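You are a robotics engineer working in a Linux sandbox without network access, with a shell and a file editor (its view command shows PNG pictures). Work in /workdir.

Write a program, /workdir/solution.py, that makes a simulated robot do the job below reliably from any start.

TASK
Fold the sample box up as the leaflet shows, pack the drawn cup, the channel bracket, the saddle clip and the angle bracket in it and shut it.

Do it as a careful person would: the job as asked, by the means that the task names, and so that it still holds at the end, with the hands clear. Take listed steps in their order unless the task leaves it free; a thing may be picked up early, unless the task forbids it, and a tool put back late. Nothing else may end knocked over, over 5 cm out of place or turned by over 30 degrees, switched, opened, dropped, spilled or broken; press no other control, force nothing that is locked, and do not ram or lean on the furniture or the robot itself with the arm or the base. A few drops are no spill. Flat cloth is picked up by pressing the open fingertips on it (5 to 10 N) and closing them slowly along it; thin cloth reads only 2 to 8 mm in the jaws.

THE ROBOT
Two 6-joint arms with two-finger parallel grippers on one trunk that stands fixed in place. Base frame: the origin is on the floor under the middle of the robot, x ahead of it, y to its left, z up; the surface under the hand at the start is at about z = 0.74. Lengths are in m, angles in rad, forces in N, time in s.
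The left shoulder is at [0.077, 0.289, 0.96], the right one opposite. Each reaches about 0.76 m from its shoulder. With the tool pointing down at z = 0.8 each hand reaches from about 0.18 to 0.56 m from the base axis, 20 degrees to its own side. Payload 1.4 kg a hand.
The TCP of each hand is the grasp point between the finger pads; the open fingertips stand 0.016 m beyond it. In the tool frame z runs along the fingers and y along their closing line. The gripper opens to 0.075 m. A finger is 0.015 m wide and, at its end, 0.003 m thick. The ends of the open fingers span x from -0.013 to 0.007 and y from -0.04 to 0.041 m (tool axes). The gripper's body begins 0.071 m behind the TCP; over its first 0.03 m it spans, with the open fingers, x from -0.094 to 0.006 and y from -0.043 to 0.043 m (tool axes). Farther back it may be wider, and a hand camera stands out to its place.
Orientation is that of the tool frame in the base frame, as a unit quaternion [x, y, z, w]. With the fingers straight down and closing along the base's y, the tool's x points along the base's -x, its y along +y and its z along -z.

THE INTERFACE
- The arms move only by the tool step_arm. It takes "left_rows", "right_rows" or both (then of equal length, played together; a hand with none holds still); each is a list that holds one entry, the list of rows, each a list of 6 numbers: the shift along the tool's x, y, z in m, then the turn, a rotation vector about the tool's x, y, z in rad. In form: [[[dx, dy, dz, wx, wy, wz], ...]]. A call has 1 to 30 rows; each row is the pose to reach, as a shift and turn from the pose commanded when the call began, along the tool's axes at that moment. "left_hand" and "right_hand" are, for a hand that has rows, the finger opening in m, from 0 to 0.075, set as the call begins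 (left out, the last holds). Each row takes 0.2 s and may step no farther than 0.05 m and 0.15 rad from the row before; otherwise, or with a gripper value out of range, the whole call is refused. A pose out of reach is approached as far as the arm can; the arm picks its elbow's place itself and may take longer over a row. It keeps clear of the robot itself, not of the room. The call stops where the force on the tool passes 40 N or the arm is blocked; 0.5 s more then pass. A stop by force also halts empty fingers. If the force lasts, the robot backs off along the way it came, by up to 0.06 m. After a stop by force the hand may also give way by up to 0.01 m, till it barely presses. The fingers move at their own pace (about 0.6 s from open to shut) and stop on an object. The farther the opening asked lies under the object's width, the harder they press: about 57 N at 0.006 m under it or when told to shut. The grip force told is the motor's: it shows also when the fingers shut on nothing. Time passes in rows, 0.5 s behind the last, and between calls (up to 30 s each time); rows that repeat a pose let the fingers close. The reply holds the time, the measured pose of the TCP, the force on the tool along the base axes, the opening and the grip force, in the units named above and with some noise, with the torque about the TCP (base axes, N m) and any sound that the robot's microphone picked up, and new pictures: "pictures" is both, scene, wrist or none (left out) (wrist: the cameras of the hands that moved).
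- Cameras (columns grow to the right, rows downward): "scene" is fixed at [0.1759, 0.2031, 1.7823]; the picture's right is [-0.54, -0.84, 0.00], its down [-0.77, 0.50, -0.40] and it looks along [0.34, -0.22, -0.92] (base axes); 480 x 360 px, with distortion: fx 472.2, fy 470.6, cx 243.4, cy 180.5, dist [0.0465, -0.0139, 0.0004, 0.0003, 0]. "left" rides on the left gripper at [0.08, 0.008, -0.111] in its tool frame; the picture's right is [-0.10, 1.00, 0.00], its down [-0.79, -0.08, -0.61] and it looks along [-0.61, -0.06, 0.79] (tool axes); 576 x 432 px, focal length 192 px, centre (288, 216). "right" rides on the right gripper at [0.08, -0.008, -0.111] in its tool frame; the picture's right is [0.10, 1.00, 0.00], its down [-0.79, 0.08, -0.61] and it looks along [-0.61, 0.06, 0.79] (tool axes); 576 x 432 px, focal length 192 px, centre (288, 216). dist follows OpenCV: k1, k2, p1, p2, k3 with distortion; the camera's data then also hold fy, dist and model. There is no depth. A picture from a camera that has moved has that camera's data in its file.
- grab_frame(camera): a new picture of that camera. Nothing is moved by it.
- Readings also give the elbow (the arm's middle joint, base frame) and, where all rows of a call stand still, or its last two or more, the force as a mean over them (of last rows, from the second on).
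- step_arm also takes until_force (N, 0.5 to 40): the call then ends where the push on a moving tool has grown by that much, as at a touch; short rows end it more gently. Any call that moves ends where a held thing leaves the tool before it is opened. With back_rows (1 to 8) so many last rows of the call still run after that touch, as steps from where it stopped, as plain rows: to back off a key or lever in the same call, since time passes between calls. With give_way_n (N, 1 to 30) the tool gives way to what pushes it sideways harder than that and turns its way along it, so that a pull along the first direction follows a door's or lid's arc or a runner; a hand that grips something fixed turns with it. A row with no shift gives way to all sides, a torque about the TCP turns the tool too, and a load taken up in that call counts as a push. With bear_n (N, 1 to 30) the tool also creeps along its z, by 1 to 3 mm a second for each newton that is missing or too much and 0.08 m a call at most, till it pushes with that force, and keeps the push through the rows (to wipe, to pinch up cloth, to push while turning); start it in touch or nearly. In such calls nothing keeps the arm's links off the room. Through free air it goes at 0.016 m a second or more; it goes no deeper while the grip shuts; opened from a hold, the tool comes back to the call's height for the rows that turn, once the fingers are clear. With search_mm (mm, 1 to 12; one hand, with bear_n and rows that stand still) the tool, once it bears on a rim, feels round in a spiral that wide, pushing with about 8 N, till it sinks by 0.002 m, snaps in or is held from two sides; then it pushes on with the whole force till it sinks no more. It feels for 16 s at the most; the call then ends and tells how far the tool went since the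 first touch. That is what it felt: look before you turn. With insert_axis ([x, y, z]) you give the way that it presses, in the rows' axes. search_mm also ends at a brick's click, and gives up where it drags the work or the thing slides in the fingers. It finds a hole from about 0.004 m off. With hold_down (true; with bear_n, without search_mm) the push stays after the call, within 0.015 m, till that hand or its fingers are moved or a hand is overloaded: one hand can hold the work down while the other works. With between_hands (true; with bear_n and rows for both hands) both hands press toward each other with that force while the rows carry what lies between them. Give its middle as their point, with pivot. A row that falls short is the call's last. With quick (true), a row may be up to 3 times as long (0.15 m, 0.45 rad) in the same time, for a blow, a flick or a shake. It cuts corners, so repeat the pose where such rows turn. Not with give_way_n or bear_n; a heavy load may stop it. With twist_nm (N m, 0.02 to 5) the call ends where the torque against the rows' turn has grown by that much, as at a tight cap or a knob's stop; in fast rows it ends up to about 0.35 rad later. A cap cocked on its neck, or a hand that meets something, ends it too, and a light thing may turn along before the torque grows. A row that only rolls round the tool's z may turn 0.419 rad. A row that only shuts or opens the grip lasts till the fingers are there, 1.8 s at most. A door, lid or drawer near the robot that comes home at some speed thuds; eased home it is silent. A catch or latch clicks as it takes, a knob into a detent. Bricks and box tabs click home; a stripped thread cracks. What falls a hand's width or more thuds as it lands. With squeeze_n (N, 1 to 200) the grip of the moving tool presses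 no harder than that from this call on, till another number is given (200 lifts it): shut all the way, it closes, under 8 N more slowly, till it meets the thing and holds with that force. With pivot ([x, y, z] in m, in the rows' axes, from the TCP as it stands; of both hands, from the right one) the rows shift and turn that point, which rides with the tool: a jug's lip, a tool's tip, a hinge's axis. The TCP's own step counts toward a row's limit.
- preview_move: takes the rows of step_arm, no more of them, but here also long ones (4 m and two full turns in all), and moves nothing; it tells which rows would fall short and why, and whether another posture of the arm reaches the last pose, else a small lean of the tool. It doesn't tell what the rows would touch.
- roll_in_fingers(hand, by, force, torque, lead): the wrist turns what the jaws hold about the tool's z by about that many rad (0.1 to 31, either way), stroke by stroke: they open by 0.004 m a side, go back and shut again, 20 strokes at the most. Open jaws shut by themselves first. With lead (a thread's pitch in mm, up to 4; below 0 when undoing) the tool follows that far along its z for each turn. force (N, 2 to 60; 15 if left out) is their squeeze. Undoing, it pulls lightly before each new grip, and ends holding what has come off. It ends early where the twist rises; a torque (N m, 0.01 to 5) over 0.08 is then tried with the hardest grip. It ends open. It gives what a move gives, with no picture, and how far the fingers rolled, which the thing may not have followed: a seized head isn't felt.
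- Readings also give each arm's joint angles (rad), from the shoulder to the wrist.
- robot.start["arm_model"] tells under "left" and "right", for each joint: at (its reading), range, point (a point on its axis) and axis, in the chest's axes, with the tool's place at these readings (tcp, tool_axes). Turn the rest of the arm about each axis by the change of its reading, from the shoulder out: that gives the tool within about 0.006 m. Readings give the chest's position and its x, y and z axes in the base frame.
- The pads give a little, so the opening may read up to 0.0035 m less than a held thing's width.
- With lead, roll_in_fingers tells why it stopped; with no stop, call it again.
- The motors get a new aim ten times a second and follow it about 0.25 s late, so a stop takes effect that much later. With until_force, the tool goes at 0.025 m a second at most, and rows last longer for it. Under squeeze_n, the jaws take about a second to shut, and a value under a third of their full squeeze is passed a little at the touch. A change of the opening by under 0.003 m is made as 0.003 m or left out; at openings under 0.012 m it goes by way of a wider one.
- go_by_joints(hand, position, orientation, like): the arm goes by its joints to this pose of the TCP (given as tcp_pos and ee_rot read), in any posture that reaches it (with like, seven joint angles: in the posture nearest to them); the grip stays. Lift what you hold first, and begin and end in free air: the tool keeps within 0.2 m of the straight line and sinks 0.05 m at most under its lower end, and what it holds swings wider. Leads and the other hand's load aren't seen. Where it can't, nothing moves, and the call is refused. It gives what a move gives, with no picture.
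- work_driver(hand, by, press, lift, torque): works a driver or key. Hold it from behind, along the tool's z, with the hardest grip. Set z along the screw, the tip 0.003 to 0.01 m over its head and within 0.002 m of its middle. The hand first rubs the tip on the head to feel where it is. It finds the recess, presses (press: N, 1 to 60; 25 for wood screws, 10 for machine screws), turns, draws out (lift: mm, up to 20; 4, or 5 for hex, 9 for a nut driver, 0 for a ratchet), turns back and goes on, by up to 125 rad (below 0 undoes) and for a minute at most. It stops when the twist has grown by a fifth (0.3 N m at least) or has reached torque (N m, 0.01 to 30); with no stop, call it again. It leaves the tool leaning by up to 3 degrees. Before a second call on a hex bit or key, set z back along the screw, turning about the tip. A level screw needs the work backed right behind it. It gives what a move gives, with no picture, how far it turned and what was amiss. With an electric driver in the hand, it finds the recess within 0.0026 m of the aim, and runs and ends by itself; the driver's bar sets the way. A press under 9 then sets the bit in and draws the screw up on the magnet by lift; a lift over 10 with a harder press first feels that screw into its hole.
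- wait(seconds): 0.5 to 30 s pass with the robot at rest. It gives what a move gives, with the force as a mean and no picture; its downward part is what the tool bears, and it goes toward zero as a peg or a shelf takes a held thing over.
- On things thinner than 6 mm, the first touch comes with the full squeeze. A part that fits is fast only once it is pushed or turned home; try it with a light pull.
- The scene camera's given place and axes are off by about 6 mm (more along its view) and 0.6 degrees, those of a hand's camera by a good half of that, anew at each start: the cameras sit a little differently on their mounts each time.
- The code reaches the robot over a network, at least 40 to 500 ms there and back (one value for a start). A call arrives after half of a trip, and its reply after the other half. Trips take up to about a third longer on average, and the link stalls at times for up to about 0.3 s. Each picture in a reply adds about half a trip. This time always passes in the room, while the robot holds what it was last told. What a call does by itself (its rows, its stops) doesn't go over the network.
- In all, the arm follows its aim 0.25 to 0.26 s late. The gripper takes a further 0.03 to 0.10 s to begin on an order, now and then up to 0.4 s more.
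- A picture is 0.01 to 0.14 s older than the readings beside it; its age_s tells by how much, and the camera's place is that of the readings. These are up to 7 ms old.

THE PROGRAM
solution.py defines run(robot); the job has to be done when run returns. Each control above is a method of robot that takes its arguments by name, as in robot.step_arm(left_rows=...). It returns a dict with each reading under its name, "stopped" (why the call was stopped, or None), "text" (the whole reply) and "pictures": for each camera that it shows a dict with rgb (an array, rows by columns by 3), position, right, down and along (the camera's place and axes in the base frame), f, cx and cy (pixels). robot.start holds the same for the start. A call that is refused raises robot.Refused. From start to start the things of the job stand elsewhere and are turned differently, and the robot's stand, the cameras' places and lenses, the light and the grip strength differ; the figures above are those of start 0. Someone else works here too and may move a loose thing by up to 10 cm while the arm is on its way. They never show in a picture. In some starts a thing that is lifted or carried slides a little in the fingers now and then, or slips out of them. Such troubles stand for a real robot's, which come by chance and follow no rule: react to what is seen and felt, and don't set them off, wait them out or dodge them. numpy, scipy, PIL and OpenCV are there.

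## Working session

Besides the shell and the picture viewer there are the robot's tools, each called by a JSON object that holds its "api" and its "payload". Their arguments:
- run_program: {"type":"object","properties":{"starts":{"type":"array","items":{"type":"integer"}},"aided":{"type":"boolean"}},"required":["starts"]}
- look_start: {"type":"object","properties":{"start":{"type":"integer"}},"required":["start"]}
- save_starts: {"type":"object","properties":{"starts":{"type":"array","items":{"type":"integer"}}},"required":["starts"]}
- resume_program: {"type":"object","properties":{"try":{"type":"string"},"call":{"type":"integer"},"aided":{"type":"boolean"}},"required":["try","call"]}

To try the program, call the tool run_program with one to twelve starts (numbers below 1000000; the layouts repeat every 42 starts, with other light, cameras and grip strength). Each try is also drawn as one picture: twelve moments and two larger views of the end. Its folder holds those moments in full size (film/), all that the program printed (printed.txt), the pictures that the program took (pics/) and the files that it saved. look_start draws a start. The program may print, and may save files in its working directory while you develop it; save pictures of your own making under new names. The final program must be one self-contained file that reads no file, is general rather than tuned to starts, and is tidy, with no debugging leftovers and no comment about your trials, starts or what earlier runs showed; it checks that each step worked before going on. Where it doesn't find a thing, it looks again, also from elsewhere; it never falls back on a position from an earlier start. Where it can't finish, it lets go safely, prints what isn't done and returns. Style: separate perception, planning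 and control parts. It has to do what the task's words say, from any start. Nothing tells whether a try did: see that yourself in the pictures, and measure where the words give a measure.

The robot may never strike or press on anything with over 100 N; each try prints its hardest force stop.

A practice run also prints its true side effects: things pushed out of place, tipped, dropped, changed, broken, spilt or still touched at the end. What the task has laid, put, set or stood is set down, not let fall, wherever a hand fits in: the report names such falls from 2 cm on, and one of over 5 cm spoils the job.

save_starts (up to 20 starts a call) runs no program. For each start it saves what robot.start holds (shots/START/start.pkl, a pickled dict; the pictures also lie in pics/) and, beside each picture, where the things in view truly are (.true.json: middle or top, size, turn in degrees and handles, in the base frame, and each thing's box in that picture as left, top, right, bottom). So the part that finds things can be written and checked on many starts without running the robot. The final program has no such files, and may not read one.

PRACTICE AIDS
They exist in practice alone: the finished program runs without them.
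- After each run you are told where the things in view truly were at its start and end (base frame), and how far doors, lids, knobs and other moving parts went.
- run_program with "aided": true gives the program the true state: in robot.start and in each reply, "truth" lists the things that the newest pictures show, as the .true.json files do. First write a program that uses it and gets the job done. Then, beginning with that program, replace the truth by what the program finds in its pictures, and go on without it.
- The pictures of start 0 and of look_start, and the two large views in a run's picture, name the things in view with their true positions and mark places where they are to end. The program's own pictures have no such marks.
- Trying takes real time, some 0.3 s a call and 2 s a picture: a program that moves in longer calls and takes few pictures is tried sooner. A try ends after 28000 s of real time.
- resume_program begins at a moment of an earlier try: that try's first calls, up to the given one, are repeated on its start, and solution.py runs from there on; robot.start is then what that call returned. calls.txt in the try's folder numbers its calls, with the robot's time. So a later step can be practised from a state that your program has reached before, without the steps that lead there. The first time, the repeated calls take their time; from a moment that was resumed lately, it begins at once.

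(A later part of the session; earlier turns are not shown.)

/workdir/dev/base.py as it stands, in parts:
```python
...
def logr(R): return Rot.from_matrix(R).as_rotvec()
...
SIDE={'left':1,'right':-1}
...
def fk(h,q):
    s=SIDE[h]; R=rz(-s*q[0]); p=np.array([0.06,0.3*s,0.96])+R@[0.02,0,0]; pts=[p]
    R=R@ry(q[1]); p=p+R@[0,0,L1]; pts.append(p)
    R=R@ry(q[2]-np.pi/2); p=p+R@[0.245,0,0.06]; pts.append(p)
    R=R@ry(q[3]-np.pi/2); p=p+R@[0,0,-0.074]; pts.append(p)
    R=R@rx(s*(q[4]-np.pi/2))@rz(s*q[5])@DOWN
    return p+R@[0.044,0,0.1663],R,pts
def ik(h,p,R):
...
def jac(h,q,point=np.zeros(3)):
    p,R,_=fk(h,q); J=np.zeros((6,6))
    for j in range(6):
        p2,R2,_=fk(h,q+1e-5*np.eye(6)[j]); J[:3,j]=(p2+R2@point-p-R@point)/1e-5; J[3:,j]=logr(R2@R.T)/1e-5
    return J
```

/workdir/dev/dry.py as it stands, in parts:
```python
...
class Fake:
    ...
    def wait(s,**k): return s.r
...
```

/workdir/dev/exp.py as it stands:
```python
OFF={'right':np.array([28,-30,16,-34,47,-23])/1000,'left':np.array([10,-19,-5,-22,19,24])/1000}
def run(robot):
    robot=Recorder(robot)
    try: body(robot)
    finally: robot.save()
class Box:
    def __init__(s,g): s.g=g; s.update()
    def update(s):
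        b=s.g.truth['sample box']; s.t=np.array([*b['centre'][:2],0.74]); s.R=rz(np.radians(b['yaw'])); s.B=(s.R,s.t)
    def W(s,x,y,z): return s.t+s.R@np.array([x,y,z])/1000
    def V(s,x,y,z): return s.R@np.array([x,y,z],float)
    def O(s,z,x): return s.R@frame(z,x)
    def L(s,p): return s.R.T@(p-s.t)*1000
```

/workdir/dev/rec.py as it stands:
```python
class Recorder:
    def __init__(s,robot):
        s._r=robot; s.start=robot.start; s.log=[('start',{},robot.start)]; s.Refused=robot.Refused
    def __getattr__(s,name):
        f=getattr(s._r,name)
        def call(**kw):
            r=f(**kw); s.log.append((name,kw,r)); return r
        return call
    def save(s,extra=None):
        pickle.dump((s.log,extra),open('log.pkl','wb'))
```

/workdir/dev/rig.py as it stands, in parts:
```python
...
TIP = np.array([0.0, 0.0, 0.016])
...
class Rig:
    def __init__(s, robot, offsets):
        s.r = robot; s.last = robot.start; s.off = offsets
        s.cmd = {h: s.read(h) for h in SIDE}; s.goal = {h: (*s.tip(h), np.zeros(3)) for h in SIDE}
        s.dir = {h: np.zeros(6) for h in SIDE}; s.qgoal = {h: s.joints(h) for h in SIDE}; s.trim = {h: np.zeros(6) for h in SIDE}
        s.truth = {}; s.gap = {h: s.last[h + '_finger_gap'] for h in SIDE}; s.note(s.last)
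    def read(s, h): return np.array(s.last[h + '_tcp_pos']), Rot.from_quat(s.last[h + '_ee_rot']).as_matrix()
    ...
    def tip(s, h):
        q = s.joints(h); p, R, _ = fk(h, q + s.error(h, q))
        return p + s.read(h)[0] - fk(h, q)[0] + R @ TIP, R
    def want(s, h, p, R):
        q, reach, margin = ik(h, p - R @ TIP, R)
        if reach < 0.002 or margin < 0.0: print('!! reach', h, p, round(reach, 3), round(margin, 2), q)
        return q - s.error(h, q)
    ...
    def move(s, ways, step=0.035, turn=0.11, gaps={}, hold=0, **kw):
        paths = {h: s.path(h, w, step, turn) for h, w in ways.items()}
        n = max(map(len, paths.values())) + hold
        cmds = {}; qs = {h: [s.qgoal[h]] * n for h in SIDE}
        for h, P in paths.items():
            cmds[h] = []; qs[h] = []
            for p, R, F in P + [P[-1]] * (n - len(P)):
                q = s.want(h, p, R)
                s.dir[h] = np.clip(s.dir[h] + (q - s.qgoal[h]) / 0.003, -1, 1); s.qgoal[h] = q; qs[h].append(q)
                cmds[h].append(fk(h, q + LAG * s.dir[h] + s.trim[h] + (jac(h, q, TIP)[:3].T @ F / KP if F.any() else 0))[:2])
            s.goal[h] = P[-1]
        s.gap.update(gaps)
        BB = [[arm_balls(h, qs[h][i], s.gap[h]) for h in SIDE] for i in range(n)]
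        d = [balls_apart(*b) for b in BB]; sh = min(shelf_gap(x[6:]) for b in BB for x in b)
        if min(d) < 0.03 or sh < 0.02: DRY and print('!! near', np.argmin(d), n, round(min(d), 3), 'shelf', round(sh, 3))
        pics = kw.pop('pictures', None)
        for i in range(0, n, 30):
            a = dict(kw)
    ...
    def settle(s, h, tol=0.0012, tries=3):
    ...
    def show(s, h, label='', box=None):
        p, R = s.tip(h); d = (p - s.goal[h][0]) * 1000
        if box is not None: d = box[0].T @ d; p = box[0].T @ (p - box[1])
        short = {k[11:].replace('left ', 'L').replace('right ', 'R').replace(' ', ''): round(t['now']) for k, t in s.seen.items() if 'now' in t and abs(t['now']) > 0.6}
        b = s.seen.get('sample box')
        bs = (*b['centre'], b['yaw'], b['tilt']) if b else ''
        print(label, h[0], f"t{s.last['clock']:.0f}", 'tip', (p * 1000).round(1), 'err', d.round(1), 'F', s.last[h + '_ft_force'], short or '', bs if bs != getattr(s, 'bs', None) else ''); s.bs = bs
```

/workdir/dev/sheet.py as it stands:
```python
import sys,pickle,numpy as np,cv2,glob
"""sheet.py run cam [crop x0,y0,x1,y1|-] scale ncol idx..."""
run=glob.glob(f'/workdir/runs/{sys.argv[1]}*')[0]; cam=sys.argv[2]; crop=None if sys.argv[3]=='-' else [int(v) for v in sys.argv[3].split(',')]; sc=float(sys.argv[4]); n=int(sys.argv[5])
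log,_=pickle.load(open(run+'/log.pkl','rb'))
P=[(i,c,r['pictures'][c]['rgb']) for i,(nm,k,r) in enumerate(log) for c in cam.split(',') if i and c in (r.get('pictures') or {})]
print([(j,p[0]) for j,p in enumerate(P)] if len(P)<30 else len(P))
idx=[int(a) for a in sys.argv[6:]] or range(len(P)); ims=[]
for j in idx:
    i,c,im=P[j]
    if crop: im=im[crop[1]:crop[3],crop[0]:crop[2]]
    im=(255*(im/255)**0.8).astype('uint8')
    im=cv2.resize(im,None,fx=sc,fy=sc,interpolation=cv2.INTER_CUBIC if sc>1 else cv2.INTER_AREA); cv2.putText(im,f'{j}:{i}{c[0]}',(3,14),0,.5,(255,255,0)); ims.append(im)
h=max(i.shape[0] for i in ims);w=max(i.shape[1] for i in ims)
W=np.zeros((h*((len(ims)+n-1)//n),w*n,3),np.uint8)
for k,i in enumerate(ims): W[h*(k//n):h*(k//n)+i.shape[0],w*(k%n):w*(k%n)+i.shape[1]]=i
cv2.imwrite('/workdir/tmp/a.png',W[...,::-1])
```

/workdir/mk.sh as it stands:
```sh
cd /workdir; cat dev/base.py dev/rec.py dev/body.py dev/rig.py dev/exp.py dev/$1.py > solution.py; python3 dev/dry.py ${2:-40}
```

View /workdir/tmp/a.png

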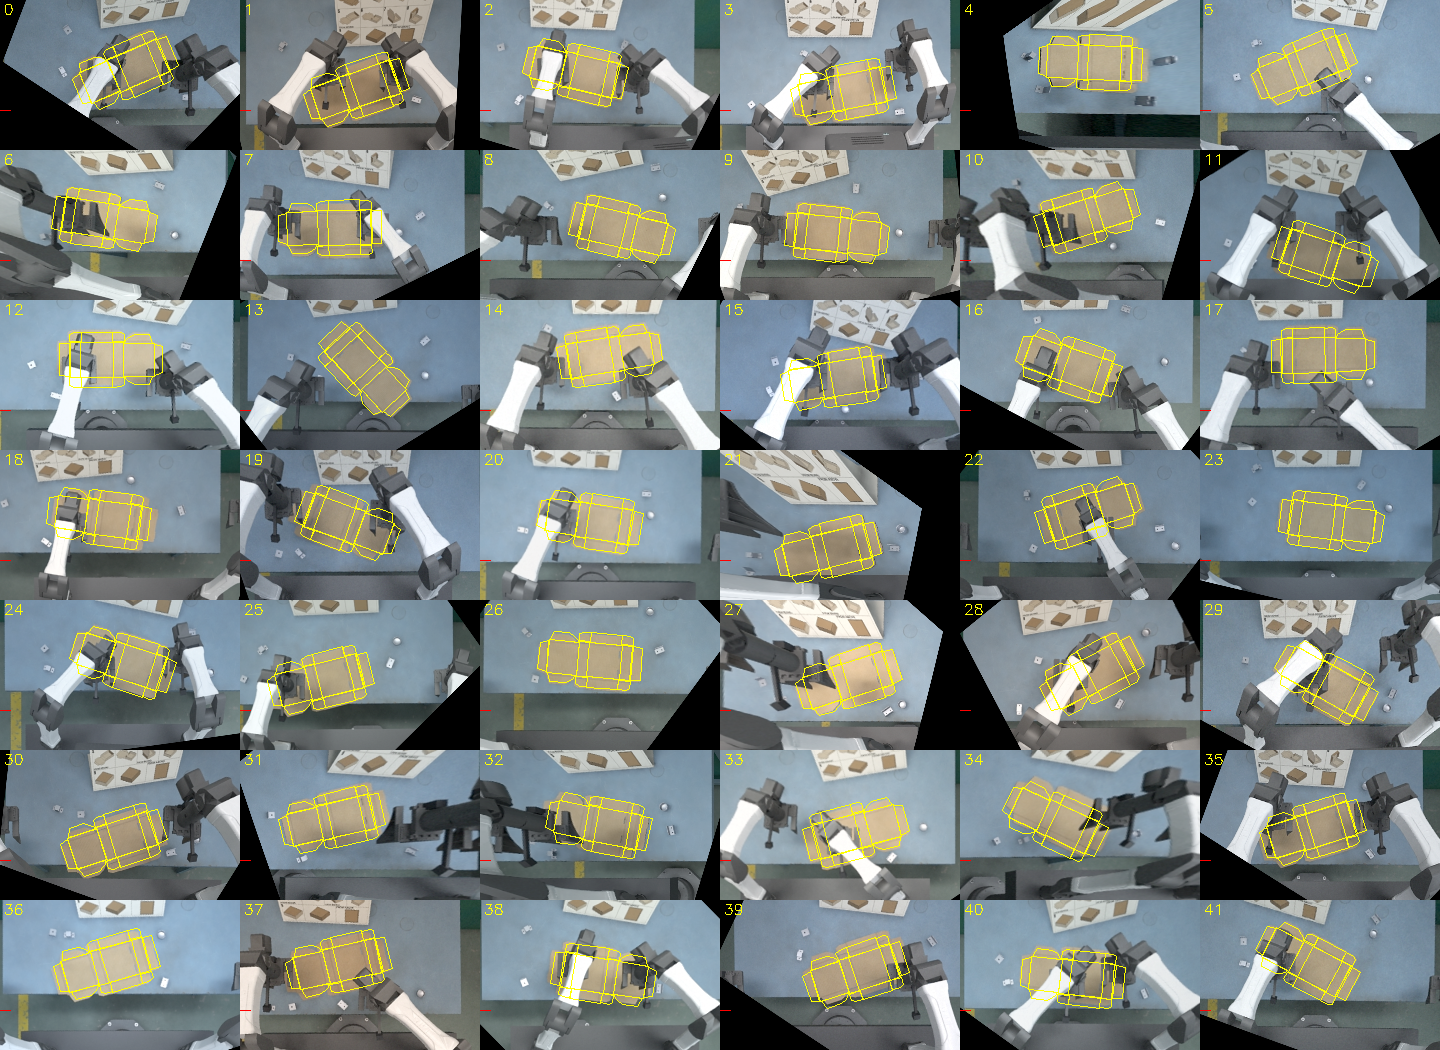

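```bash
cd /workdir; cat runs/015_start40/printed.txt; cat runs/014_start40/printed.txt | head -30; python3 dev/sheet.py 015 right 200,200,440,400 2 3 0 1 2 3 4 5
```

```text
push r t14 tip [-133.8  -61.1    2. ] err [ 2.2 -1.1  0.8] F [-7.3, -1.8, 0.8]  (0.407, -0.031, 0.741, -6.0, 0)
th5 r t15 tip [-133.1  -60.9    5.9] err [ 3.3 -0.9  0.2] F [-5.6, 0.8, -3.5] {'Lside': 4} (0.408, -0.031, 0.741, -6.0, 0)
th10 r t17 tip [-132.5  -61.4    8.2] err [ 3.3 -1.4 -1.8] F [-5.1, -0.2, -3.5] {'Lside': 6} 
th15 r t18 tip [-104.7  -52.6   18.8] err [30.2  7.4  4.6] F [0.2, 0.9, -1.1]  (0.409, -0.031, 0.741, -5.0, 0)
th20 r t19 tip [-99.1 -47.1  27.1] err [34.5 12.9  8.7] F [-0.2, 0.7, -1.0]  
th25 r t21 tip [-96.7 -46.7  29.7] err [35.2 13.3  7.3] F [-0.4, 1.1, -2.1]  
off r t23 tip [-142.8  -61.7   21.2] err [ 0.2 -1.7 -0.6] F [1.6, 1.9, -0.1]  
in r t25 tip [-134.3  -61.3    2. ] err [-5.7 -1.3 -0.7] F [-3.1, -1.4, 0.6]  
push r t13 tip [-135.4  -49.5    1.8] err [1.6 0.5 0.1] F [-4.3, -1.9, 2.2]  (0.408, -0.031, 0.742, -6.0, 0)
th10 r t14 tip [-134.4  -49.6   10.3] err [ 1.4  0.4 -0.1] F [-3.2, 0.4, -2.2] {'lid': 2} (0.408, -0.031, 0.747, -6.0, 2)
th20 r t16 tip [-126.3  -51.4   19.3] err [ 7.3 -1.4  0.5] F [-0.4, -0.4, -0.9] {'Lside': 1, 'Rbackear': 1, 'Lbackear': 1} (0.409, -0.031, 0.742, -5.0, 0)
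th30 r t17 tip [-117.1  -43.5   30.1] err [12.8  6.5  3.4] F [-0.2, -0.9, -1.8] {'Lside': 1, 'Rbackear': 1, 'Lbackear': 1} 
th45 r t19 tip [-107.7  -44.    42. ] err [14.2  6.   4.9] F [0.4, -0.4, -1.9] {'Lside': 1, 'Rbackear': 1, 'Lbackear': 1} 
in r t21 tip [-115.1  -44.6   30.5] err [3.7 5.4 1.8] F [0.9, 0.6, 0.9] {'Lside': 1, 'Rbackear': 1, 'Lbackear': 1} 
back r t23 tip [-125.9  -50.7   18.6] err [-1.3 -0.7 -0.8] F [0.1, -0.6, 1.6] {'Lside': 1, 'Rbackear': 1, 'Lbackear': 1} 
th60 r t25 tip [-107.8  -49.7   37.8] err [-0.2  0.3 -0.3] F [0.0, 0.4, -1.5] {'Lside': 1, 'Rbackear': 1, 'Lbackear': 1} 
  rel20 r t27 tip [-126.6  -51.1   15.3] err [-0.5 -1.1 -0.8] F [1.9, 0.4, 1.0] {'Lside': 1, 'Rbackear': 1, 'Lbackear': 1} 
th90 r t31 tip [-87.5 -49.5  42.3] err [-0.9  0.5 -1.4] F [-1.8, -1.7, -0.2] {'Lside': 1, 'Rbackear': 1, 'Lbackear': 1} 
  rel20 r t33 tip [-127.   -51.4   15.1] err [-0.9 -1.4 -1. ] F [0.0, 0.4, 0.9] {'Lside': 1, 'Rbackear': 1, 'Lbackear': 1} 
th120 r t38 tip [-66.5 -48.3  38.1] err [-0.9  1.7  0. ] F [-2.3, -1.4, 0.3] {'Lside': 1, 'Rbackear': 1} 
  rel30 r t41 tip [-124.   -51.2   21.4] err [-1.  -1.2 -1.3] F [-0.4, -0.3, 0.6] {'Lside': 1, 'Rbackear': 1, 'Lbackear': 1} 
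th150 r t47 tip [-50.9 -49.5  22.9] err [-0.7  0.5  0.2] F [-2.6, -1.1, 0.0] {'Lside': 1, 'Rbackear': 1} 
  rel60 r t50 tip [-108.5  -51.1   36.9] err [-0.9 -1.1 -1.2] F [1.3, 1.2, -0.7] {'Lside': 1, 'Rbackear': 1, 'Lbackear': 1} 
th170 r t56 tip [-44.3 -48.7   9.6] err [0.9 1.3 0.6] F [-0.5, -0.6, 1.6] {'Lside': 1, 'Rbackear': 1} 
  rel80 r t58 tip [-94.3 -50.3  41. ] err [-0.4 -0.3 -2.1] F [2.3, 1.0, -1.5] {'Lside': 1, 'Rbackear': 1, 'Lbackear': 1} 
wait r t61 tip [-94.3 -50.3  41.1] err [-0.4 -0.3 -2. ] F [1.8, 1.9, -2.3] {'Lside': 1, 'Rbackear': 1, 'Lbackear': 1} 
wait r t72 tip [-94.6 -50.2  41.3] err [-0.7 -0.2 -1.8] F [0.4, 0.8, -1.3] {'Lside': 1, 'Rbackear': 1, 'Lbackear': 1} 
wait r t103 tip [-95.  -50.   41.7] err [-1.1  0.  -1.3] F [1.4, 0.3, -0.9] {'Lside': 1, 'Rbackear': 1, 'Lbackear': 1} 
[(0, 6), (1, 7), (2, 8), (3, 9), (4, 10), (5, 11), (6, 12), (7, 13)]
```

View /workdir/tmp/a.png

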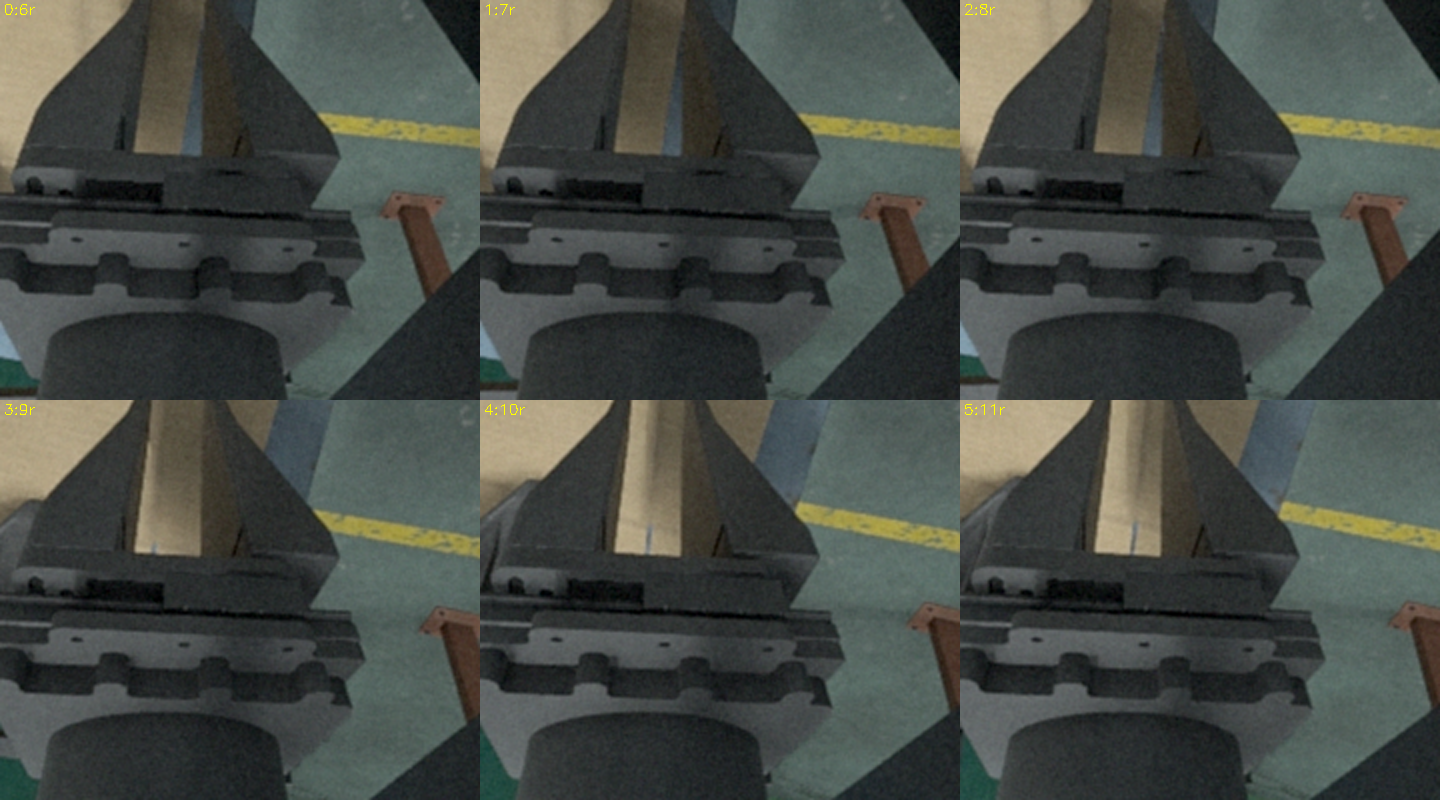

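```bash
cd /workdir; python3 - <<'E'
s=open('dev/rig.py').read()
s=s.replace("s.r = robot; s.last = robot.start; s.off = offsets","s.r = robot; s.last = robot.start; s.off = offsets; s.pt = {h: TIP for h in SIDE}")
s=s.replace("return p + s.read(h)[0] - fk(h, q)[0] + R @ TIP, R","return p + s.read(h)[0] - fk(h, q)[0] + R @ s.pt[h], R\n    def point(s, h, pt):\n        p, R, F = s.goal[h]; pt = np.asarray(pt, float); s.goal[h] = (p + R @ (pt - s.pt[h]), R, F); s.pt[h] = pt")
s=s.replace("ik(h, p - R @ TIP, R)","ik(h, p - R @ s.pt[h], R)").replace("jac(h, q, TIP)[:3].T","jac(h, q, s.pt[h])[:3].T")
s=s.replace("'F', s.last[h + '_ft_force'],","'rot', np.degrees((box[0].T if box is not None else np.eye(3)) @ logr(R @ s.goal[h][1].T)).round(1), 'F', s.last[h + '_ft_force'], 'gap', round(s.last[h + '_finger_gap'] * 1000, 1), s.last[h + '_grasp_force'],")
open('dev/rig.py','w').write(s)
E
cat > dev/e3.py <<'E'
def body(robot):
    g=Rig(robot,OFF); b=Box(g); W,V,O=b.W,b.V,b.O
    def RR(a): a=np.radians(a); return O([-np.sin(a),0.,-np.cos(a)],[0,-1,0])
    gap=0.07; sg=np.sign((b.R.T@RR(0))[0,1])
    g.move({'left':[(W(0,250,150),g.goal['left'][1])]})
    g.point('right',[0,sg*gap/2,0.016])
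    g.move({'right':[(W(-73,0,40),RR(-2))]},gaps={'right':gap})
    g.move({'right':[(W(-73,0,6),RR(-2))]},step=0.008);g.settle('right');g.show('right','over',b.B)
    P=W(-73,0,3)
    g.move({'right':[(P,RR(-2)),(P,RR(-2),[0,0,-22])]},step=0.008,hold=1,pictures='wrist');g.show('right','press',b.B)
    g.move({'right':[(P,RR(-2),[0,0,-22])]},gaps={'right':0.03},squeeze_n=12,hold=5,pictures='wrist')
    g.point('right',[0,sg*g.last['right_finger_gap']/2,0.016]);g.show('right','squeeze',b.B)
    for a in [4,10,16,24]:
        g.move({'right':[(P,RR(a),[0,0,-22])]},turn=0.05,pictures='wrist');g.show('right',f'a{a}',b.B)
    g.move({'right':[(P,RR(24),[0,0,-22])]},gaps={'right':0.075},hold=2,pictures='wrist');g.show('right',f'open',b.B)
    g.move({'right':[(W(-73,0,60),RR(24))]},pictures='wrist');g.show('right',f'up',b.B)
E
sh mk.sh e3
```

```text
over press squeeze a4 a10 a16 a24 open up 
```

{"api": "run_program", "payload": {"starts": [40], "aided": true}}

```text
start 40: the program ran to its end; ended at 27 s after 11 calls; force stops 0; side effects: none; picture: runs/016_start40/film.png
truly, at the start (base frame, m): sample box middle [0.407, -0.031, 0.741], turned -6.0 degrees; drawn cup middle [0.383, -0.358, 0.749], turned 87.0 degrees; sample box inside top [0.407, -0.029, 0.743], turned -6.0 degrees; channel bracket middle [0.32, -0.323, 0.749], turned 113.0 degrees; saddle clip middle [0.374, 0.359, 0.749], turned -81.0 degrees; angle bracket middle [0.492, 0.403, 0.749], turned 139.0 degrees; sample box left front ear middle [0.284, -0.126, 0.741], turned to -0.0 degrees (shut 90.0, open 0.0); sample box front wall middle [0.395, -0.137, 0.741], turned to -0.0 degrees (shut 90.0, open 0.0); sample box left side middle [0.295, -0.019, 0.741],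 turned to 0.0 degrees (shut 90.0, open 0.0); sample box wall top middle [0.392, -0.166, 0.741], turned to -0.0 degrees (shut 90.0, open 0.0); sample box inner wall middle [0.389, -0.194, 0.741], turned to -0.0 degrees (shut 90.0, open 0.0); sample box left back ear middle [0.307, 0.087, 0.741], turned to 0.0 degrees (shut 90.0, open 0.0); sample box left lid wing middle [0.328, 0.191, 0.741], turned to 0.0 degrees (shut 90.0, open 0.0); sample box right front ear middle [0.507, -0.149, 0.741], turned to -0.0 degrees (shut 90.0, open 0.0); sample box back wall middle [0.418, 0.076, 0.741], turned to -0.0 degrees (shut 90.0, open 0.0); sample box right side middle [0.518, -0.042, 0.741], turned to 0.0 degrees (shut 90.0, open 0.0)
truly, at the end (base frame, m): sample box middle [0.404, -0.029, 0.741], turned -6.0 degrees; drawn cup middle [0.383, -0.358, 0.749], turned 87.0 degrees; sample box inside top [0.404, -0.027, 0.743], turned -6.0 degrees; channel bracket middle [0.32, -0.323, 0.749], turned 113.0 degrees; saddle clip middle [0.374, 0.359, 0.749], turned -81.0 degrees; angle bracket middle [0.492, 0.403, 0.749], turned 139.0 degrees; sample box left side middle [0.293, -0.017, 0.743], turned to 3.5 degrees (shut 90.0, open 0.0); sample box left back ear middle [0.304, 0.089, 0.743], turned to 0.1 degrees (shut 90.0, open 0.0); sample box left front ear middle [0.281, -0.124, 0.743], turned to 0.1 degrees (shut 90.0, open 0.0); sample box back wall middle [0.415, 0.078, 0.742], turned to 0.0 degrees (shut 90.0, open 0.0); sample box front wall middle [0.393, -0.136, 0.742], turned to 0.1 degrees (shut 90.0, open 0.0); sample box lid middle [0.426, 0.179, 0.742], turned to -0.0 degrees (shut 90.0, open 0.0); sample box lid flap middle [0.436, 0.276, 0.741], turned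 to -0.0 degrees (shut 90.0, open 0.0); sample box wall top middle [0.39, -0.165, 0.742], turned to -0.0 degrees (shut 90.0, open 0.0); sample box right lid wing middle [0.528, 0.171, 0.742], turned to -0.0 degrees (shut 90.0, open 0.0); sample box left lid wing middle [0.325, 0.193, 0.742], turned to 0.1 degrees (shut 90.0, open 0.0)
truly, parts that move: sample box left front ear turns from 90 (shut) to 0 (open) degrees: -0 at the start, -0 to 0.1 on the way, 0.1 at the end; sample box front wall turns from 90 (shut) to 0 (open) degrees: -0 at the start, -0 to 0.1 on the way, 0.1 at the end; sample box left side turns from 90 (shut) to 0 (open) degrees: 0 at the start, 0 to 14.1 on the way, 3.5 at the end; sample box wall top turns from 90 (shut) to 0 (open) degrees: -0 at the start, -0 to -0 on the way, -0 at the end; sample box inner wall turns from 90 (shut) to 0 (open) degrees: -0 at the start, -0 to -0 on the way, -0 at the end; sample box left back ear turns from 90 (shut) to 0 (open) degrees: 0 at the start, 0 to 0.1 on the way, 0.1 at the end; sample box left lid wing turns from 90 (shut) to 0 (open) degrees: 0 at the start, 0 to 0.1 on the way, 0.1 at the end; sample box right front ear turns from 90 (shut) to 0 (open) degrees: -0 at the start, -0 to -0 on the way, -0 at the end
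over r t7 tip [-73.5   0.4   5.1] err [-0.5  0.4 -0.9] rot [0.3 0.1 0.1] F [0.4, 0.5, 0.9] gap 69.8 0.0  (0.407, -0.031, 0.741, -6.0, 0)
press r t10 tip [-75.3  -1.    1. ] err [-2.3 -1.  -2. ] rot [-0.   0.6  0.1] F [0.5, 0.1, 23.8] gap 69.8 0.3  
squeeze r t16 tip [-77.3  -0.9   1.1] err [-2.3 -0.9 -1.9] rot [-0.1  0.6  0.2] F [0.5, -0.3, 24.2] gap 65.9 11.7  (0.405, -0.03, 0.741, -6.0, 0)
a4 r t18 tip [-75.4  -1.6   1.1] err [-2.4 -1.6 -1.9] rot [-1.1 -0.6  0.1] F [-3.3, -0.1, 21.6] gap 65.5 11.1 {'Lside': 6} 
a10 r t19 tip [-74.7  -1.    0.9] err [-1.7 -1.  -2.1] rot [-0.9 -0.8  0.2] F [-3.5, 0.0, 21.0] gap 65.2 7.7 {'Lside': 14} 
a16 r t21 tip [-65.1   1.3  -2.5] err [ 7.9  1.3 -5.5] rot [-0.1 -1.5  0.6] F [3.7, -1.2, 16.1] gap 33.1 0.1 {'Lside': 4} (0.404, -0.029, 0.741, -6.0, 0)
a24 r t23 tip [-63.3   2.1  -5.2] err [ 9.7  2.1 -8.2] rot [ 0.5 -2.3  0.9] F [-3.3, -2.3, 20.0] gap 29.2 0.1 {'Lside': 4} 
open r t24 tip [-82.3   1.4   3. ] err [-9.3  1.4 -0. ] rot [0.2 2.3 0.1] F [-2.8, 0.1, 23.3] gap 74.2 0.0 {'Lside': 4} 
up r t26 tip [-74.4  -0.2  58.8] err [-1.4 -0.2 -1.2] rot [0.5 0.6 0.2] F [-1.0, 0.3, -2.3] gap 74.9 0.0 {'Lside': 4}
```

```bash
cd /workdir; cat > dev/e3.py <<'E'
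def body(robot):
    g=Rig(robot,OFF); b=Box(g); W,V,O=b.W,b.V,b.O
    def RR(a): a=np.radians(a); return O([-np.sin(a),0.,-np.cos(a)],[0,-1,0])
    gap=0.074; sg=np.sign((b.R.T@RR(0))[0,1])
    g.move({'left':[(W(0,250,150),g.goal['left'][1])]})
    N=[0,0,-26]
    g.move({'right':[(W(-105,0,60),RR(-2))]},gaps={'right':gap})
    for a0,a1 in [(-2,14),(-2,22),(-2,30),(0,35)]:
        b.update()
        g.point('right',[0,sg*gap/2,0.016])
        g.move({'right':[(W(-69,0,40),RR(a0))]},gaps={'right':gap})
        g.move({'right':[(W(-69,0,6),RR(a0))]},step=0.008);g.settle('right')
        P=W(-69,0,3)
        g.move({'right':[(P,RR(a0)),(P,RR(a0),N)]},step=0.008,hold=1)
        g.move({'right':[(P,RR(a0),N)]},gaps={'right':0.03},squeeze_n=17,hold=4,pictures='wrist')
        g.pt['right']=np.array([0,sg*g.last['right_finger_gap']/2,0.016]);g.show('right','squeeze',b.B)
        g.move({'right':[(P,RR(a1),N)]},turn=0.07,pictures='wrist');g.show('right',f'a{a1}',b.B)
        g.move({'right':[(P,RR(a1)),(W(-69,0,8),RR(a1))]},gaps={'right':gap},hold=2,pictures='wrist');g.show('right',f'open',b.B)
        g.move({'right':[(W(-69,0,50),RR(a1))]})
    g.last=robot.wait(seconds=20)
    g.move({'right':[(W(-69,0,70),RR(a1))]},pictures='wrist');g.show('right',f'up',b.B)
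E
sh mk.sh e3
```

```text
squeeze a14 open squeeze a22 open squeeze a30 open squeeze !! reach right [ 0.3384 -0.0238  0.743 ] 0.017 -0.0 [ 0.6916  1.3039  0.7563  1.5367  1.1483 -0.8737]
a35 !! reach right [ 0.3384 -0.0238  0.743 ] 0.017 -0.0 [ 0.6916  1.3039  0.7563  1.5367  1.1483 -0.8737]
!! reach right [ 0.3384 -0.0238  0.743 ] 0.017 -0.0 [ 0.6916  1.3039  0.7563  1.5367  1.1483 -0.8737]
!! reach right [ 0.3384 -0.0238  0.743 ] 0.017 -0.0 [ 0.6916  1.3039  0.7563  1.5367  1.1483 -0.8737]
!! reach right [ 0.3384 -0.0238  0.743 ] 0.017 -0.0 [ 0.6916  1.3039  0.7563  1.5367  1.1483 -0.8737]
!! reach right [ 0.3384 -0.0238  0.743 ] 0.017 -0.0 [ 0.6916  1.3039  0.7563  1.5367  1.1483 -0.8737]
!! reach right [ 0.3384 -0.0238  0.743 ] 0.017 -0.0 [ 0.6916  1.3039  0.7563  1.5367  1.1483 -0.8737]
!! reach right [ 0.3384 -0.0238  0.743 ] 0.017 -0.0 [ 0.6916  1.3039  0.7563  1.5367  1.1483 -0.8737]
!! reach right [ 0.3384 -0.0238  0.743 ] 0.017 -0.0 [ 0.6916  1.3039  0.7563  1.5367  1.1483 -0.8737]
!! reach right [ 0.3384 -0.0238  0.743 ] 0.017 -0.0 [ 0.6916  1.3039  0.7563  1.5367  1.1483 -0.8737]
!! reach right [ 0.3384 -0.0238  0.748 ] 0.017 -0.01 [ 0.6916  1.2947  0.7548  1.5475  1.1483 -0.8737]
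!! reach right [ 0.3384 -0.0238  0.748 ] 0.017 -0.01 [ 0.6916  1.2947  0.7548  1.5475  1.1483 -0.8737]
!! reach right [ 0.3384 -0.0238  0.748 ] 0.017 -0.01 [ 0.6916  1.2947  0.7548  1.5475  1.1483 -0.8737]
open !! reach right [ 0.3384 -0.0238  0.769 ] 0.016 -0.06 [ 0.6916  1.2599  0.7399  1.5971  1.1483 -0.8737]
!! reach right [ 0.3384 -0.0238  0.79  ] 0.014 -0.12 [ 0.6916  1.2327  0.7102  1.6541  1.1483 -0.8737]
!! reach right [ 0.3384 -0.0238  0.81  ] 0.012 -0.18 [ 0.6916  1.2151  0.6655  1.7163  1.1483 -0.8737]
up 
```

{"api": "run_program", "payload": {"starts": [40], "aided": true}}

```text
start 40: the program ran to its end; ended at 107 s after 37 calls; force stops 0; side effects: none; picture: runs/017_start40/film.png
truly, at the start (base frame, m): sample box middle [0.407, -0.031, 0.741], turned -6.0 degrees; drawn cup middle [0.383, -0.358, 0.749], turned 87.0 degrees; sample box inside top [0.407, -0.029, 0.743], turned -6.0 degrees; channel bracket middle [0.32, -0.323, 0.749], turned 113.0 degrees; saddle clip middle [0.374, 0.359, 0.749], turned -81.0 degrees; angle bracket middle [0.492, 0.403, 0.749], turned 139.0 degrees; sample box left front ear middle [0.284, -0.126, 0.741], turned to -0.0 degrees (shut 90.0, open 0.0); sample box front wall middle [0.395, -0.137, 0.741], turned to -0.0 degrees (shut 90.0, open 0.0); sample box left side middle [0.295, -0.019, 0.741], turned to 0.0 degrees (shut 90.0, open 0.0); sample box wall top middle [0.392, -0.166, 0.741], turned to -0.0 degrees (shut 90.0, open 0.0); sample box inner wall middle [0.389, -0.194, 0.741], turned to -0.0 degrees (shut 90.0, open 0.0); sample box left back ear middle [0.307, 0.087, 0.741], turned to 0.0 degrees (shut 90.0, open 0.0); sample box left lid wing middle [0.328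, 0.191, 0.741], turned to 0.0 degrees (shut 90.0, open 0.0); sample box right front ear middle [0.507, -0.149, 0.741], turned to -0.0 degrees (shut 90.0, open 0.0); sample box back wall middle [0.418, 0.076, 0.741], turned to -0.0 degrees (shut 90.0, open 0.0); sample box right side middle [0.518, -0.042, 0.741], turned to 0.0 degrees (shut 90.0, open 0.0)
truly, at the end (base frame, m): sample box middle [0.418, -0.031, 0.741], turned -6.0 degrees; drawn cup middle [0.383, -0.358, 0.749], turned 87.0 degrees; sample box inside top [0.419, -0.029, 0.743], turned -6.0 degrees; channel bracket middle [0.32, -0.323, 0.749], turned 113.0 degrees; saddle clip middle [0.374, 0.359, 0.749], turned -81.0 degrees; angle bracket middle [0.492, 0.403, 0.749], turned 139.0 degrees; sample box left side middle [0.311, -0.019, 0.756], turned to 33.5 degrees (shut 90.0, open 0.0); sample box left back ear middle [0.322, 0.087, 0.756], turned to 0.2 degrees (shut 90.0, open 0.0); sample box left front ear middle [0.3, -0.126, 0.756], turned to 0.0 degrees (shut 90.0, open 0.0); sample box back wall middle [0.43, 0.076, 0.742], turned to 0.3 degrees (shut 90.0, open 0.0); sample box front wall middle [0.407, -0.137, 0.742], turned to 0.3 degrees (shut 90.0, open 0.0); sample box lid middle [0.44, 0.177, 0.742], turned to -0.3 degrees (shut 90.0, open 0.0); sample box lid flap middle [0.45, 0.274, 0.742], turned to 0.0 degrees (shut 90.0, open 0.0); sample box wall top middle [0.404, -0.166, 0.742], turned to -0.0 degrees (shut 90.0, open 0.0); sample box left lid wing middle [0.339, 0.191, 0.742], turned to 0.1 degrees (shut 90.0, open 0.0); sample box inner wall middle [0.401, -0.194, 0.742], turned to -0.0 degrees (shut 90.0, open 0.0)
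truly, parts that move: sample box left front ear turns from 90 (shut) to 0 (open) degrees: -0 at the start, -0 to -0 on the way, 0 at the end; sample box front wall turns from 90 (shut) to 0 (open) degrees: -0 at the start, -0 to 0.7 on the way, 0.3 at the end; sample box left side turns from 90 (shut) to 0 (open) degrees: 0 at the start, 0 to 62.6 on the way, 33.5 at the end; sample box wall top turns from 90 (shut) to 0 (open) degrees: -0 at the start, -0 to -0 on the way, -0 at the end; sample box inner wall turns from 90 (shut) to 0 (open) degrees: -0 at the start, -0 to -0 on the way, -0 at the end; sample box left back ear turns from 90 (shut) to 0 (open) degrees: 0 at the start, 0 to 0.2 on the way, 0.2 at the end; sample box left lid wing turns from 90 (shut) to 0 (open) degrees: 0 at the start, 0 to 0.1 on the way, 0.1 at the end; sample box right front ear turns from 90 (shut) to 0 (open) degrees: -0 at the start, -0 to -0 on the way, -0 at the end
squeeze r t19 tip [-75.3  -5.7  -0.6] err [-6.3 -5.7 -3.6] rot [-0.8  0.9 -0.3] F [0.2, -0.9, 27.7] gap 68.8 13.4  (0.405, -0.03, 0.741, -6.0, 0)
a14 r t21 tip [-71.7  -2.9   0.7] err [-2.7 -2.9 -2.3] rot [-1.4 -0.3  0.1] F [-3.0, -1.6, 25.8] gap 67.0 12.0 {'Lside': 21} 
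open r t24 tip [-73.2  -3.5   5.8] err [-4.2 -3.5 -2.2] rot [-0.8  1.1 -0.3] F [0.3, 0.8, -1.1] gap 74.2 0.1 {'Lside': 4} 
squeeze r t38 tip [-76.   -3.   -0.5] err [-7.  -3.  -3.5] rot [-0.5  0.9  0.1] F [-0.2, 0.2, 27.3] gap 68.4 15.2 {'Lside': 4} (0.403, -0.03, 0.741, -6.0, 0)
a22 r t40 tip [-73.5   0.1  -0.4] err [-4.5  0.1 -3.4] rot [-0.6  0.6  0.4] F [-3.7, -0.6, 25.3] gap 60.1 5.7 {'Lside': 31} (0.404, -0.03, 0.741, -6.0, 0)
open r t43 tip [-73.3  -0.3   8.6] err [-4.3 -0.3  0.6] rot [ 0.1  1.5 -0.5] F [2.6, 1.4, -1.1] gap 74.5 0.0 {'Lside': 11} 
squeeze r t57 tip [-75.6  -3.2  -0.4] err [-6.6 -3.2 -3.4] rot [-0.5  0.8  0. ] F [-0.4, -0.5, 29.0] gap 68.8 15.9 {'Lside': 11} (0.401, -0.03, 0.741, -6.0, 0)
a30 r t60 tip [-70.7   1.4  -2.9] err [-1.7  1.4 -5.9] rot [-0.1  0.   0.5] F [1.2, 2.6, 25.1] gap 51.5 4.0 {'Lside': 44} (0.409, -0.03, 0.741, -6.0, 0)
open r t63 tip [-74.8  -0.1   7.9] err [-5.8 -0.1 -0.1] rot [-0.1  1.6 -0.3] F [1.9, 2.1, -0.5] gap 74.5 0.1 {'Lside': 22, 'frontwall': 1} (0.41, -0.03, 0.741, -6.0, 0)
squeeze r t78 tip [-69.9   2.5  -0.1] err [-0.9  2.5 -3.1] rot [ 0.5 -0.4  0.5] F [-0.7, -0.5, 26.8] gap 68.0 12.7 {'Lside': 22} 
a35 r t81 tip [-68.    6.8  -5.7] err [ 1.   6.8 -8.7] rot [ 1.7 -0.4  0.5] F [3.4, 4.3, 25.1] gap 42.8 9.1 {'Lside': 63} (0.418, -0.03, 0.741, -6.0, 0)
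open r t84 tip [-74.2   0.3   8. ] err [-5.2  0.3 -0. ] rot [ 0.2  1.3 -0.4] F [2.9, 2.6, -1.1] gap 73.4 0.1 {'Lside': 34} (0.418, -0.031, 0.741, -6.0, 0)
!! reach right [ 0.3414 -0.0228  0.769 ] 0.024 -0.02 [ 0.7125  1.1842  0.8464  1.5578  1.1393 -0.8531]
!! reach right [ 0.3414 -0.0228  0.79  ] 0.021 -0.08 [ 0.7125  1.1572  0.8152  1.616   1.1393 -0.8531]
   > right hand out of reach, approached as far as the arm can: row 1 (row 1: joint 4 at its end (1 is at the shoulder); short by 0.022 m and 0.0 rad)
!! reach right [ 0.3414 -0.0228  0.81  ] 0.018 -0.14 [ 0.7125  1.1384  0.772   1.678   1.1393 -0.8531]
   > right hand out of reach, approached as far as the arm can: row 1 (row 1: joint 4 at its end (1 is at the shoulder); short by 0.01 m and 0.0 rad)
up r t107 tip [-72.3   1.6  18.8] err [ -3.3   1.6 -51.2] rot [ 1.1  0.3 -0.5] F [3.3, 2.0, -0.7] gap 73.4 0.1 {'Lside': 34}
```

```bash
cd /workdir; cat > dev/e3.py <<'E'
def body(robot):
    g=Rig(robot,OFF); b=Box(g); W,V,O=b.W,b.V,b.O
    def RR(a): a=np.radians(a); return O([-np.sin(a),0.,-np.cos(a)],[0,-1,0])
    gap=0.074; sg=np.sign((b.R.T@RR(0))[0,1])
    g.move({'left':[(W(0,250,150),g.goal['left'][1])]})
    N=[0,0,-24]
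    g.move({'right':[(W(-105,0,60),RR(-2))]},gaps={'right':gap})
    for a0,a1 in [(-2,28)]:
        b.update()
        g.point('right',[0,sg*gap/2,0.016])
        g.move({'right':[(W(-69,0,40),RR(a0))]},gaps={'right':gap})
        g.move({'right':[(W(-69,0,6),RR(a0))]},step=0.008);g.settle('right')
        P=W(-69,0,3)
        g.move({'right':[(P,RR(a0)),(P,RR(a0),N)]},step=0.008,hold=1)
        g.move({'right':[(P,RR(a0),N)]},gaps={'right':0.03},squeeze_n=17,hold=4,pictures='wrist')
        for a in (10,20,28):
            g.pt['right']=np.array([0,sg*g.last['right_finger_gap']/2,0.016]);g.show('right','squeeze',b.B)
            g.move({'right':[(P,RR(a),N)]},turn=0.04,pictures='wrist')
        g.show('right',f'a{a1}',b.B)
        g.move({'right':[(P,RR(a1)),(W(-69,0,8),RR(a1))]},gaps={'right':gap},hold=2,pictures='wrist');g.show('right',f'open',b.B)
        g.move({'right':[(W(-69,0,40),RR(10))]})
    b.update()
    g.point('right',TIP)
    R0=O([0.15,0.25,-1],[0,-1,0])
    g.move({'right':[(W(-120,-60,60),R0),(W(-152,-60,40),R0)]},gaps={'right':0.0},squeeze_n=200)
    RL=O([0.,-0.9,-1],[-1,0,0])
    g.move({'left':[(W(10,65,30),RL)]},gaps={'left':0.0})
    g.move({'left':[(W(10,65,2),RL),(W(10,65,2),RL,[0,0,-20])]},step=0.008,hold=1)
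    g.move({'right':[(W(-152,-60,4),R0)]},step=0.01)
    def arc(th,r=36,d=5): t=np.radians(th); return W(-86.6-r*np.cos(t)-d*np.sin(t),-60,1.5+r*np.sin(t)-d*np.cos(t))
    g.move({'right':[(W(-135,-60,4),R0)]},step=0.005,pictures='wrist');g.show('right',f'in',b.B)
    for th in [60,80,100,120,140,160,175]:
        g.move({'right':[(arc(t),R0) for t in range(max(25,th-70),th+1,5)]},step=0.008,pictures='wrist');g.show('right',f'th{th}',b.B)
        g.move({'right':[(arc(t,d=12),R0) for t in range(th,max(15,th-75),-5)]},step=0.008,pictures='wrist');g.show('right',f'  rel',b.B)
E
sh mk.sh e3
```

```text
squeeze squeeze squeeze a28 open in th60   rel th80   rel th100   rel th120   rel th140   rel th160   rel th175   rel 
```

{"api": "run_program", "payload": {"starts": [40], "aided": true}}

```text
start 40: the program ran to its end; ended at 87 s after 30 calls; force stops 0; side effects: sample box is still touched; picture: runs/018_start40/film.png
truly, at the start (base frame, m): sample box middle [0.407, -0.031, 0.741], turned -6.0 degrees; drawn cup middle [0.383, -0.358, 0.749], turned 87.0 degrees; sample box inside top [0.407, -0.029, 0.743], turned -6.0 degrees; channel bracket middle [0.32, -0.323, 0.749], turned 113.0 degrees; saddle clip middle [0.374, 0.359, 0.749], turned -81.0 degrees; angle bracket middle [0.492, 0.403, 0.749], turned 139.0 degrees; sample box left front ear middle [0.284, -0.126, 0.741], turned to -0.0 degrees (shut 90.0, open 0.0); sample box front wall middle [0.395, -0.137, 0.741], turned to -0.0 degrees (shut 90.0, open 0.0); sample box left side middle [0.295, -0.019, 0.741], turned to 0.0 degrees (shut 90.0, open 0.0); sample box wall top middle [0.392, -0.166, 0.741], turned to -0.0 degrees (shut 90.0, open 0.0); sample box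 inner wall middle [0.389, -0.194, 0.741], turned to -0.0 degrees (shut 90.0, open 0.0); sample box left back ear middle [0.307, 0.087, 0.741], turned to 0.0 degrees (shut 90.0, open 0.0); sample box left lid wing middle [0.328, 0.191, 0.741], turned to 0.0 degrees (shut 90.0, open 0.0); sample box right front ear middle [0.507, -0.149, 0.741], turned to -0.0 degrees (shut 90.0, open 0.0); sample box back wall middle [0.418, 0.076, 0.741], turned to -0.0 degrees (shut 90.0, open 0.0); sample box right side middle [0.518, -0.042, 0.741], turned to 0.0 degrees (shut 90.0, open 0.0)
truly, at the end (base frame, m): sample box middle [0.408, -0.032, 0.741], turned -5.0 degrees; drawn cup middle [0.383, -0.358, 0.749], turned 87.0 degrees; sample box inside top [0.408, -0.03, 0.743], turned -5.0 degrees; channel bracket middle [0.32, -0.323, 0.749], turned 113.0 degrees; saddle clip middle [0.374, 0.359, 0.749], turned -81.0 degrees; angle bracket middle [0.492, 0.403, 0.749], turned 139.0 degrees; sample box back wall middle [0.417, 0.075, 0.742], turned to 0.3 degrees (shut 90.0, open 0.0); sample box left front ear middle [0.287, -0.129, 0.744], turned to 0.0 degrees (shut 90.0, open 0.0); sample box left side middle [0.296, -0.022, 0.744], turned to 6.4 degrees (shut 90.0, open 0.0); sample box right back ear middle [0.529, 0.065, 0.742], turned to 1.4 degrees (shut 90.0, open 0.0); sample box front wall middle [0.399, -0.139, 0.742], turned to 0.1 degrees (shut 90.0, open 0.0); sample box left back ear middle [0.306, 0.084, 0.744], turned to 0.1 degrees (shut 90.0, open 0.0); sample box lid middle [0.426, 0.177, 0.742], turned to -0.3 degrees (shut 90.0, open 0.0); sample box wall top middle [0.396, -0.168, 0.742], turned to -0.0 degrees (shut 90.0, open 0.0); sample box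 right side middle [0.52, -0.042, 0.742], turned to 0.1 degrees (shut 90.0, open 0.0); sample box inner wall middle [0.394, -0.196, 0.742], turned to 0.0 degrees (shut 90.0, open 0.0)
truly, parts that move: sample box left front ear turns from 90 (shut) to 0 (open) degrees: -0 at the start, -0 to -0 on the way, 0 at the end; sample box front wall turns from 90 (shut) to 0 (open) degrees: -0 at the start, -0 to 0.3 on the way, 0.1 at the end; sample box left side turns from 90 (shut) to 0 (open) degrees: 0 at the start, 0 to 28.4 on the way, 6.4 at the end; sample box wall top turns from 90 (shut) to 0 (open) degrees: -0 at the start, -0 to -0 on the way, -0 at the end; sample box inner wall turns from 90 (shut) to 0 (open) degrees: -0 at the start, -0 to -0 on the way, 0 at the end; sample box left back ear turns from 90 (shut) to 0 (open) degrees: 0 at the start, 0 to 0.1 on the way, 0.1 at the end; sample box left lid wing turns from 90 (shut) to 0 (open) degrees: 0 at the start, 0 to 0 on the way, 0 at the end; sample box right front ear turns from 90 (shut) to 0 (open) degrees: -0 at the start, -0 to -0 on the way, -0 at the end
 1.5, 22.7] gap 60.8 8.4 {'Lside': 28} 
a28 r t23 tip [-66.4   1.5  -5.5] err [ 2.6  1.5 -8.5] rot [ 0.3 -0.9  0.7] F [-1.6, -2.7, 21.3] gap 30.2 0.1 {'Lside': 9} 
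open r t26 tip [-78.8  -2.    9.3] err [-9.8 -2.   1.3] rot [-0.6  2.6 -0.3] F [2.7, 4.1, -1.8] gap 73.8 0.1 {'Lside': 9} (0.407, -0.03, 0.741, -6.0, 0)
in r t37 tip [-139.2  -61.     2.6] err [-4.2 -1.  -1.4] rot [-0.3  0.6  0.3] F [-3.5, -2.3, 2.0] gap 0.0 43.6 {'Lside': 8} (0.407, -0.031, 0.741, -6.0, 0)
th60 r t40 tip [-132.2  -63.8   21.8] err [-23.2  -3.8  -8.4] rot [-0.7  5.1  0.6] F [-4.2, 0.5, -3.9] gap 0.0 43.8 {'backwall': 2, 'Lside': 26, 'Rbackear': 2} (0.408, -0.032, 0.744, -5.0, 2)
  rel r t42 tip [-125.5  -62.     4.8] err [-1.  -2.   2.2] rot [-0.4  0.  -0.1] F [-0.5, -0.5, 6.2] gap 0.0 43.9 {'Rbackear': 1} (0.408, -0.032, 0.741, -5.0, 0)
th80 r t45 tip [-98.9 -61.7  34.6] err [-1.1 -1.7 -1.5] rot [-0.1  0.1 -0.1] F [-2.0, -1.0, -1.0] gap 0.0 43.8 {'Lside': 7, 'Rbackear': 1} 
  rel r t49 tip [-124.9  -61.4    5. ] err [-0.3 -1.4  2.5] rot [-0.1 -0.  -0.2] F [-0.3, -0.8, 5.3] gap 0.0 43.7 {'Rbackear': 1} 
th100 r t53 tip [-86.5 -60.8  36.5] err [-1.3 -0.8 -1.3] rot [-0.2  0.1  0. ] F [-2.0, -0.6, 1.0] gap 0.0 43.3 {'Lside': 6, 'Rbackear': 1} 
  rel r t56 tip [-124.7  -61.5    8.4] err [-0.9 -1.5 -0.7] rot [-0.4  0.1 -0.2] F [0.5, 0.5, 2.0] gap 0.0 43.4 {'Lside': 5, 'Rbackear': 1} 
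th120 r t60 tip [-73.6 -60.7  34. ] err [-0.7 -0.7 -1.2] rot [-0.4  0.4  0.1] F [-2.1, -0.7, 1.5] gap 0.0 43.9 {'Lside': 6, 'Rbackear': 1} 
  rel r t64 tip [-119.8  -61.2   20.7] err [-0.9 -1.2 -0.7] rot [-0.1  0.2 -0.3] F [0.8, -0.5, 1.5] gap 0.0 43.9 {'Lside': 6, 'Rbackear': 1} 
th140 r t68 tip [-62.5 -60.7  27.6] err [-0.2 -0.7 -0.8] rot [ 0.   0.1 -0. ] F [-1.4, -1.1, 0.2] gap 0.0 43.8 {'Lside': 6, 'Rbackear': 1} 
  rel r t72 tip [-110.2  -60.1   31.1] err [-0.  -0.1 -0.2] rot [ 0.2 -0.1 -0.1] F [2.0, 0.5, 0.4] gap 0.0 43.4 {'Lside': 6, 'Rbackear': 1} 
th160 r t76 tip [-54.  -60.6  18.3] err [ 0.5 -0.6 -0.2] rot [-0.1  0.2 -0.1] F [-2.3, -2.1, 1.4] gap 0.0 44.4 {'Lside': 6, 'Rbackear': 1} 
  rel r t80 tip [-99.  -61.4  36.8] err [-0.4 -1.4 -0.7] rot [-0.2  0.1 -0.3] F [1.7, 1.3, -1.3] gap 0.0 43.9 {'Lside': 6, 'Rbackear': 1} 
th175 r t84 tip [-51.5 -60.7   8.7] err [-0.4 -0.7 -0.9] rot [-0.2  0.3  0. ] F [-1.5, -0.7, 0.8] gap 0.0 43.3 {'Lside': 6, 'Rbackear': 1} 
  rel r t87 tip [-88.  -60.4  38.7] err [ 0.9 -0.4 -0.6] rot [-0.1  0.  -0.3] F [2.6, 1.6, -1.0] gap 0.0 42.6 {'Lside': 6, 'Rbackear': 1}
```

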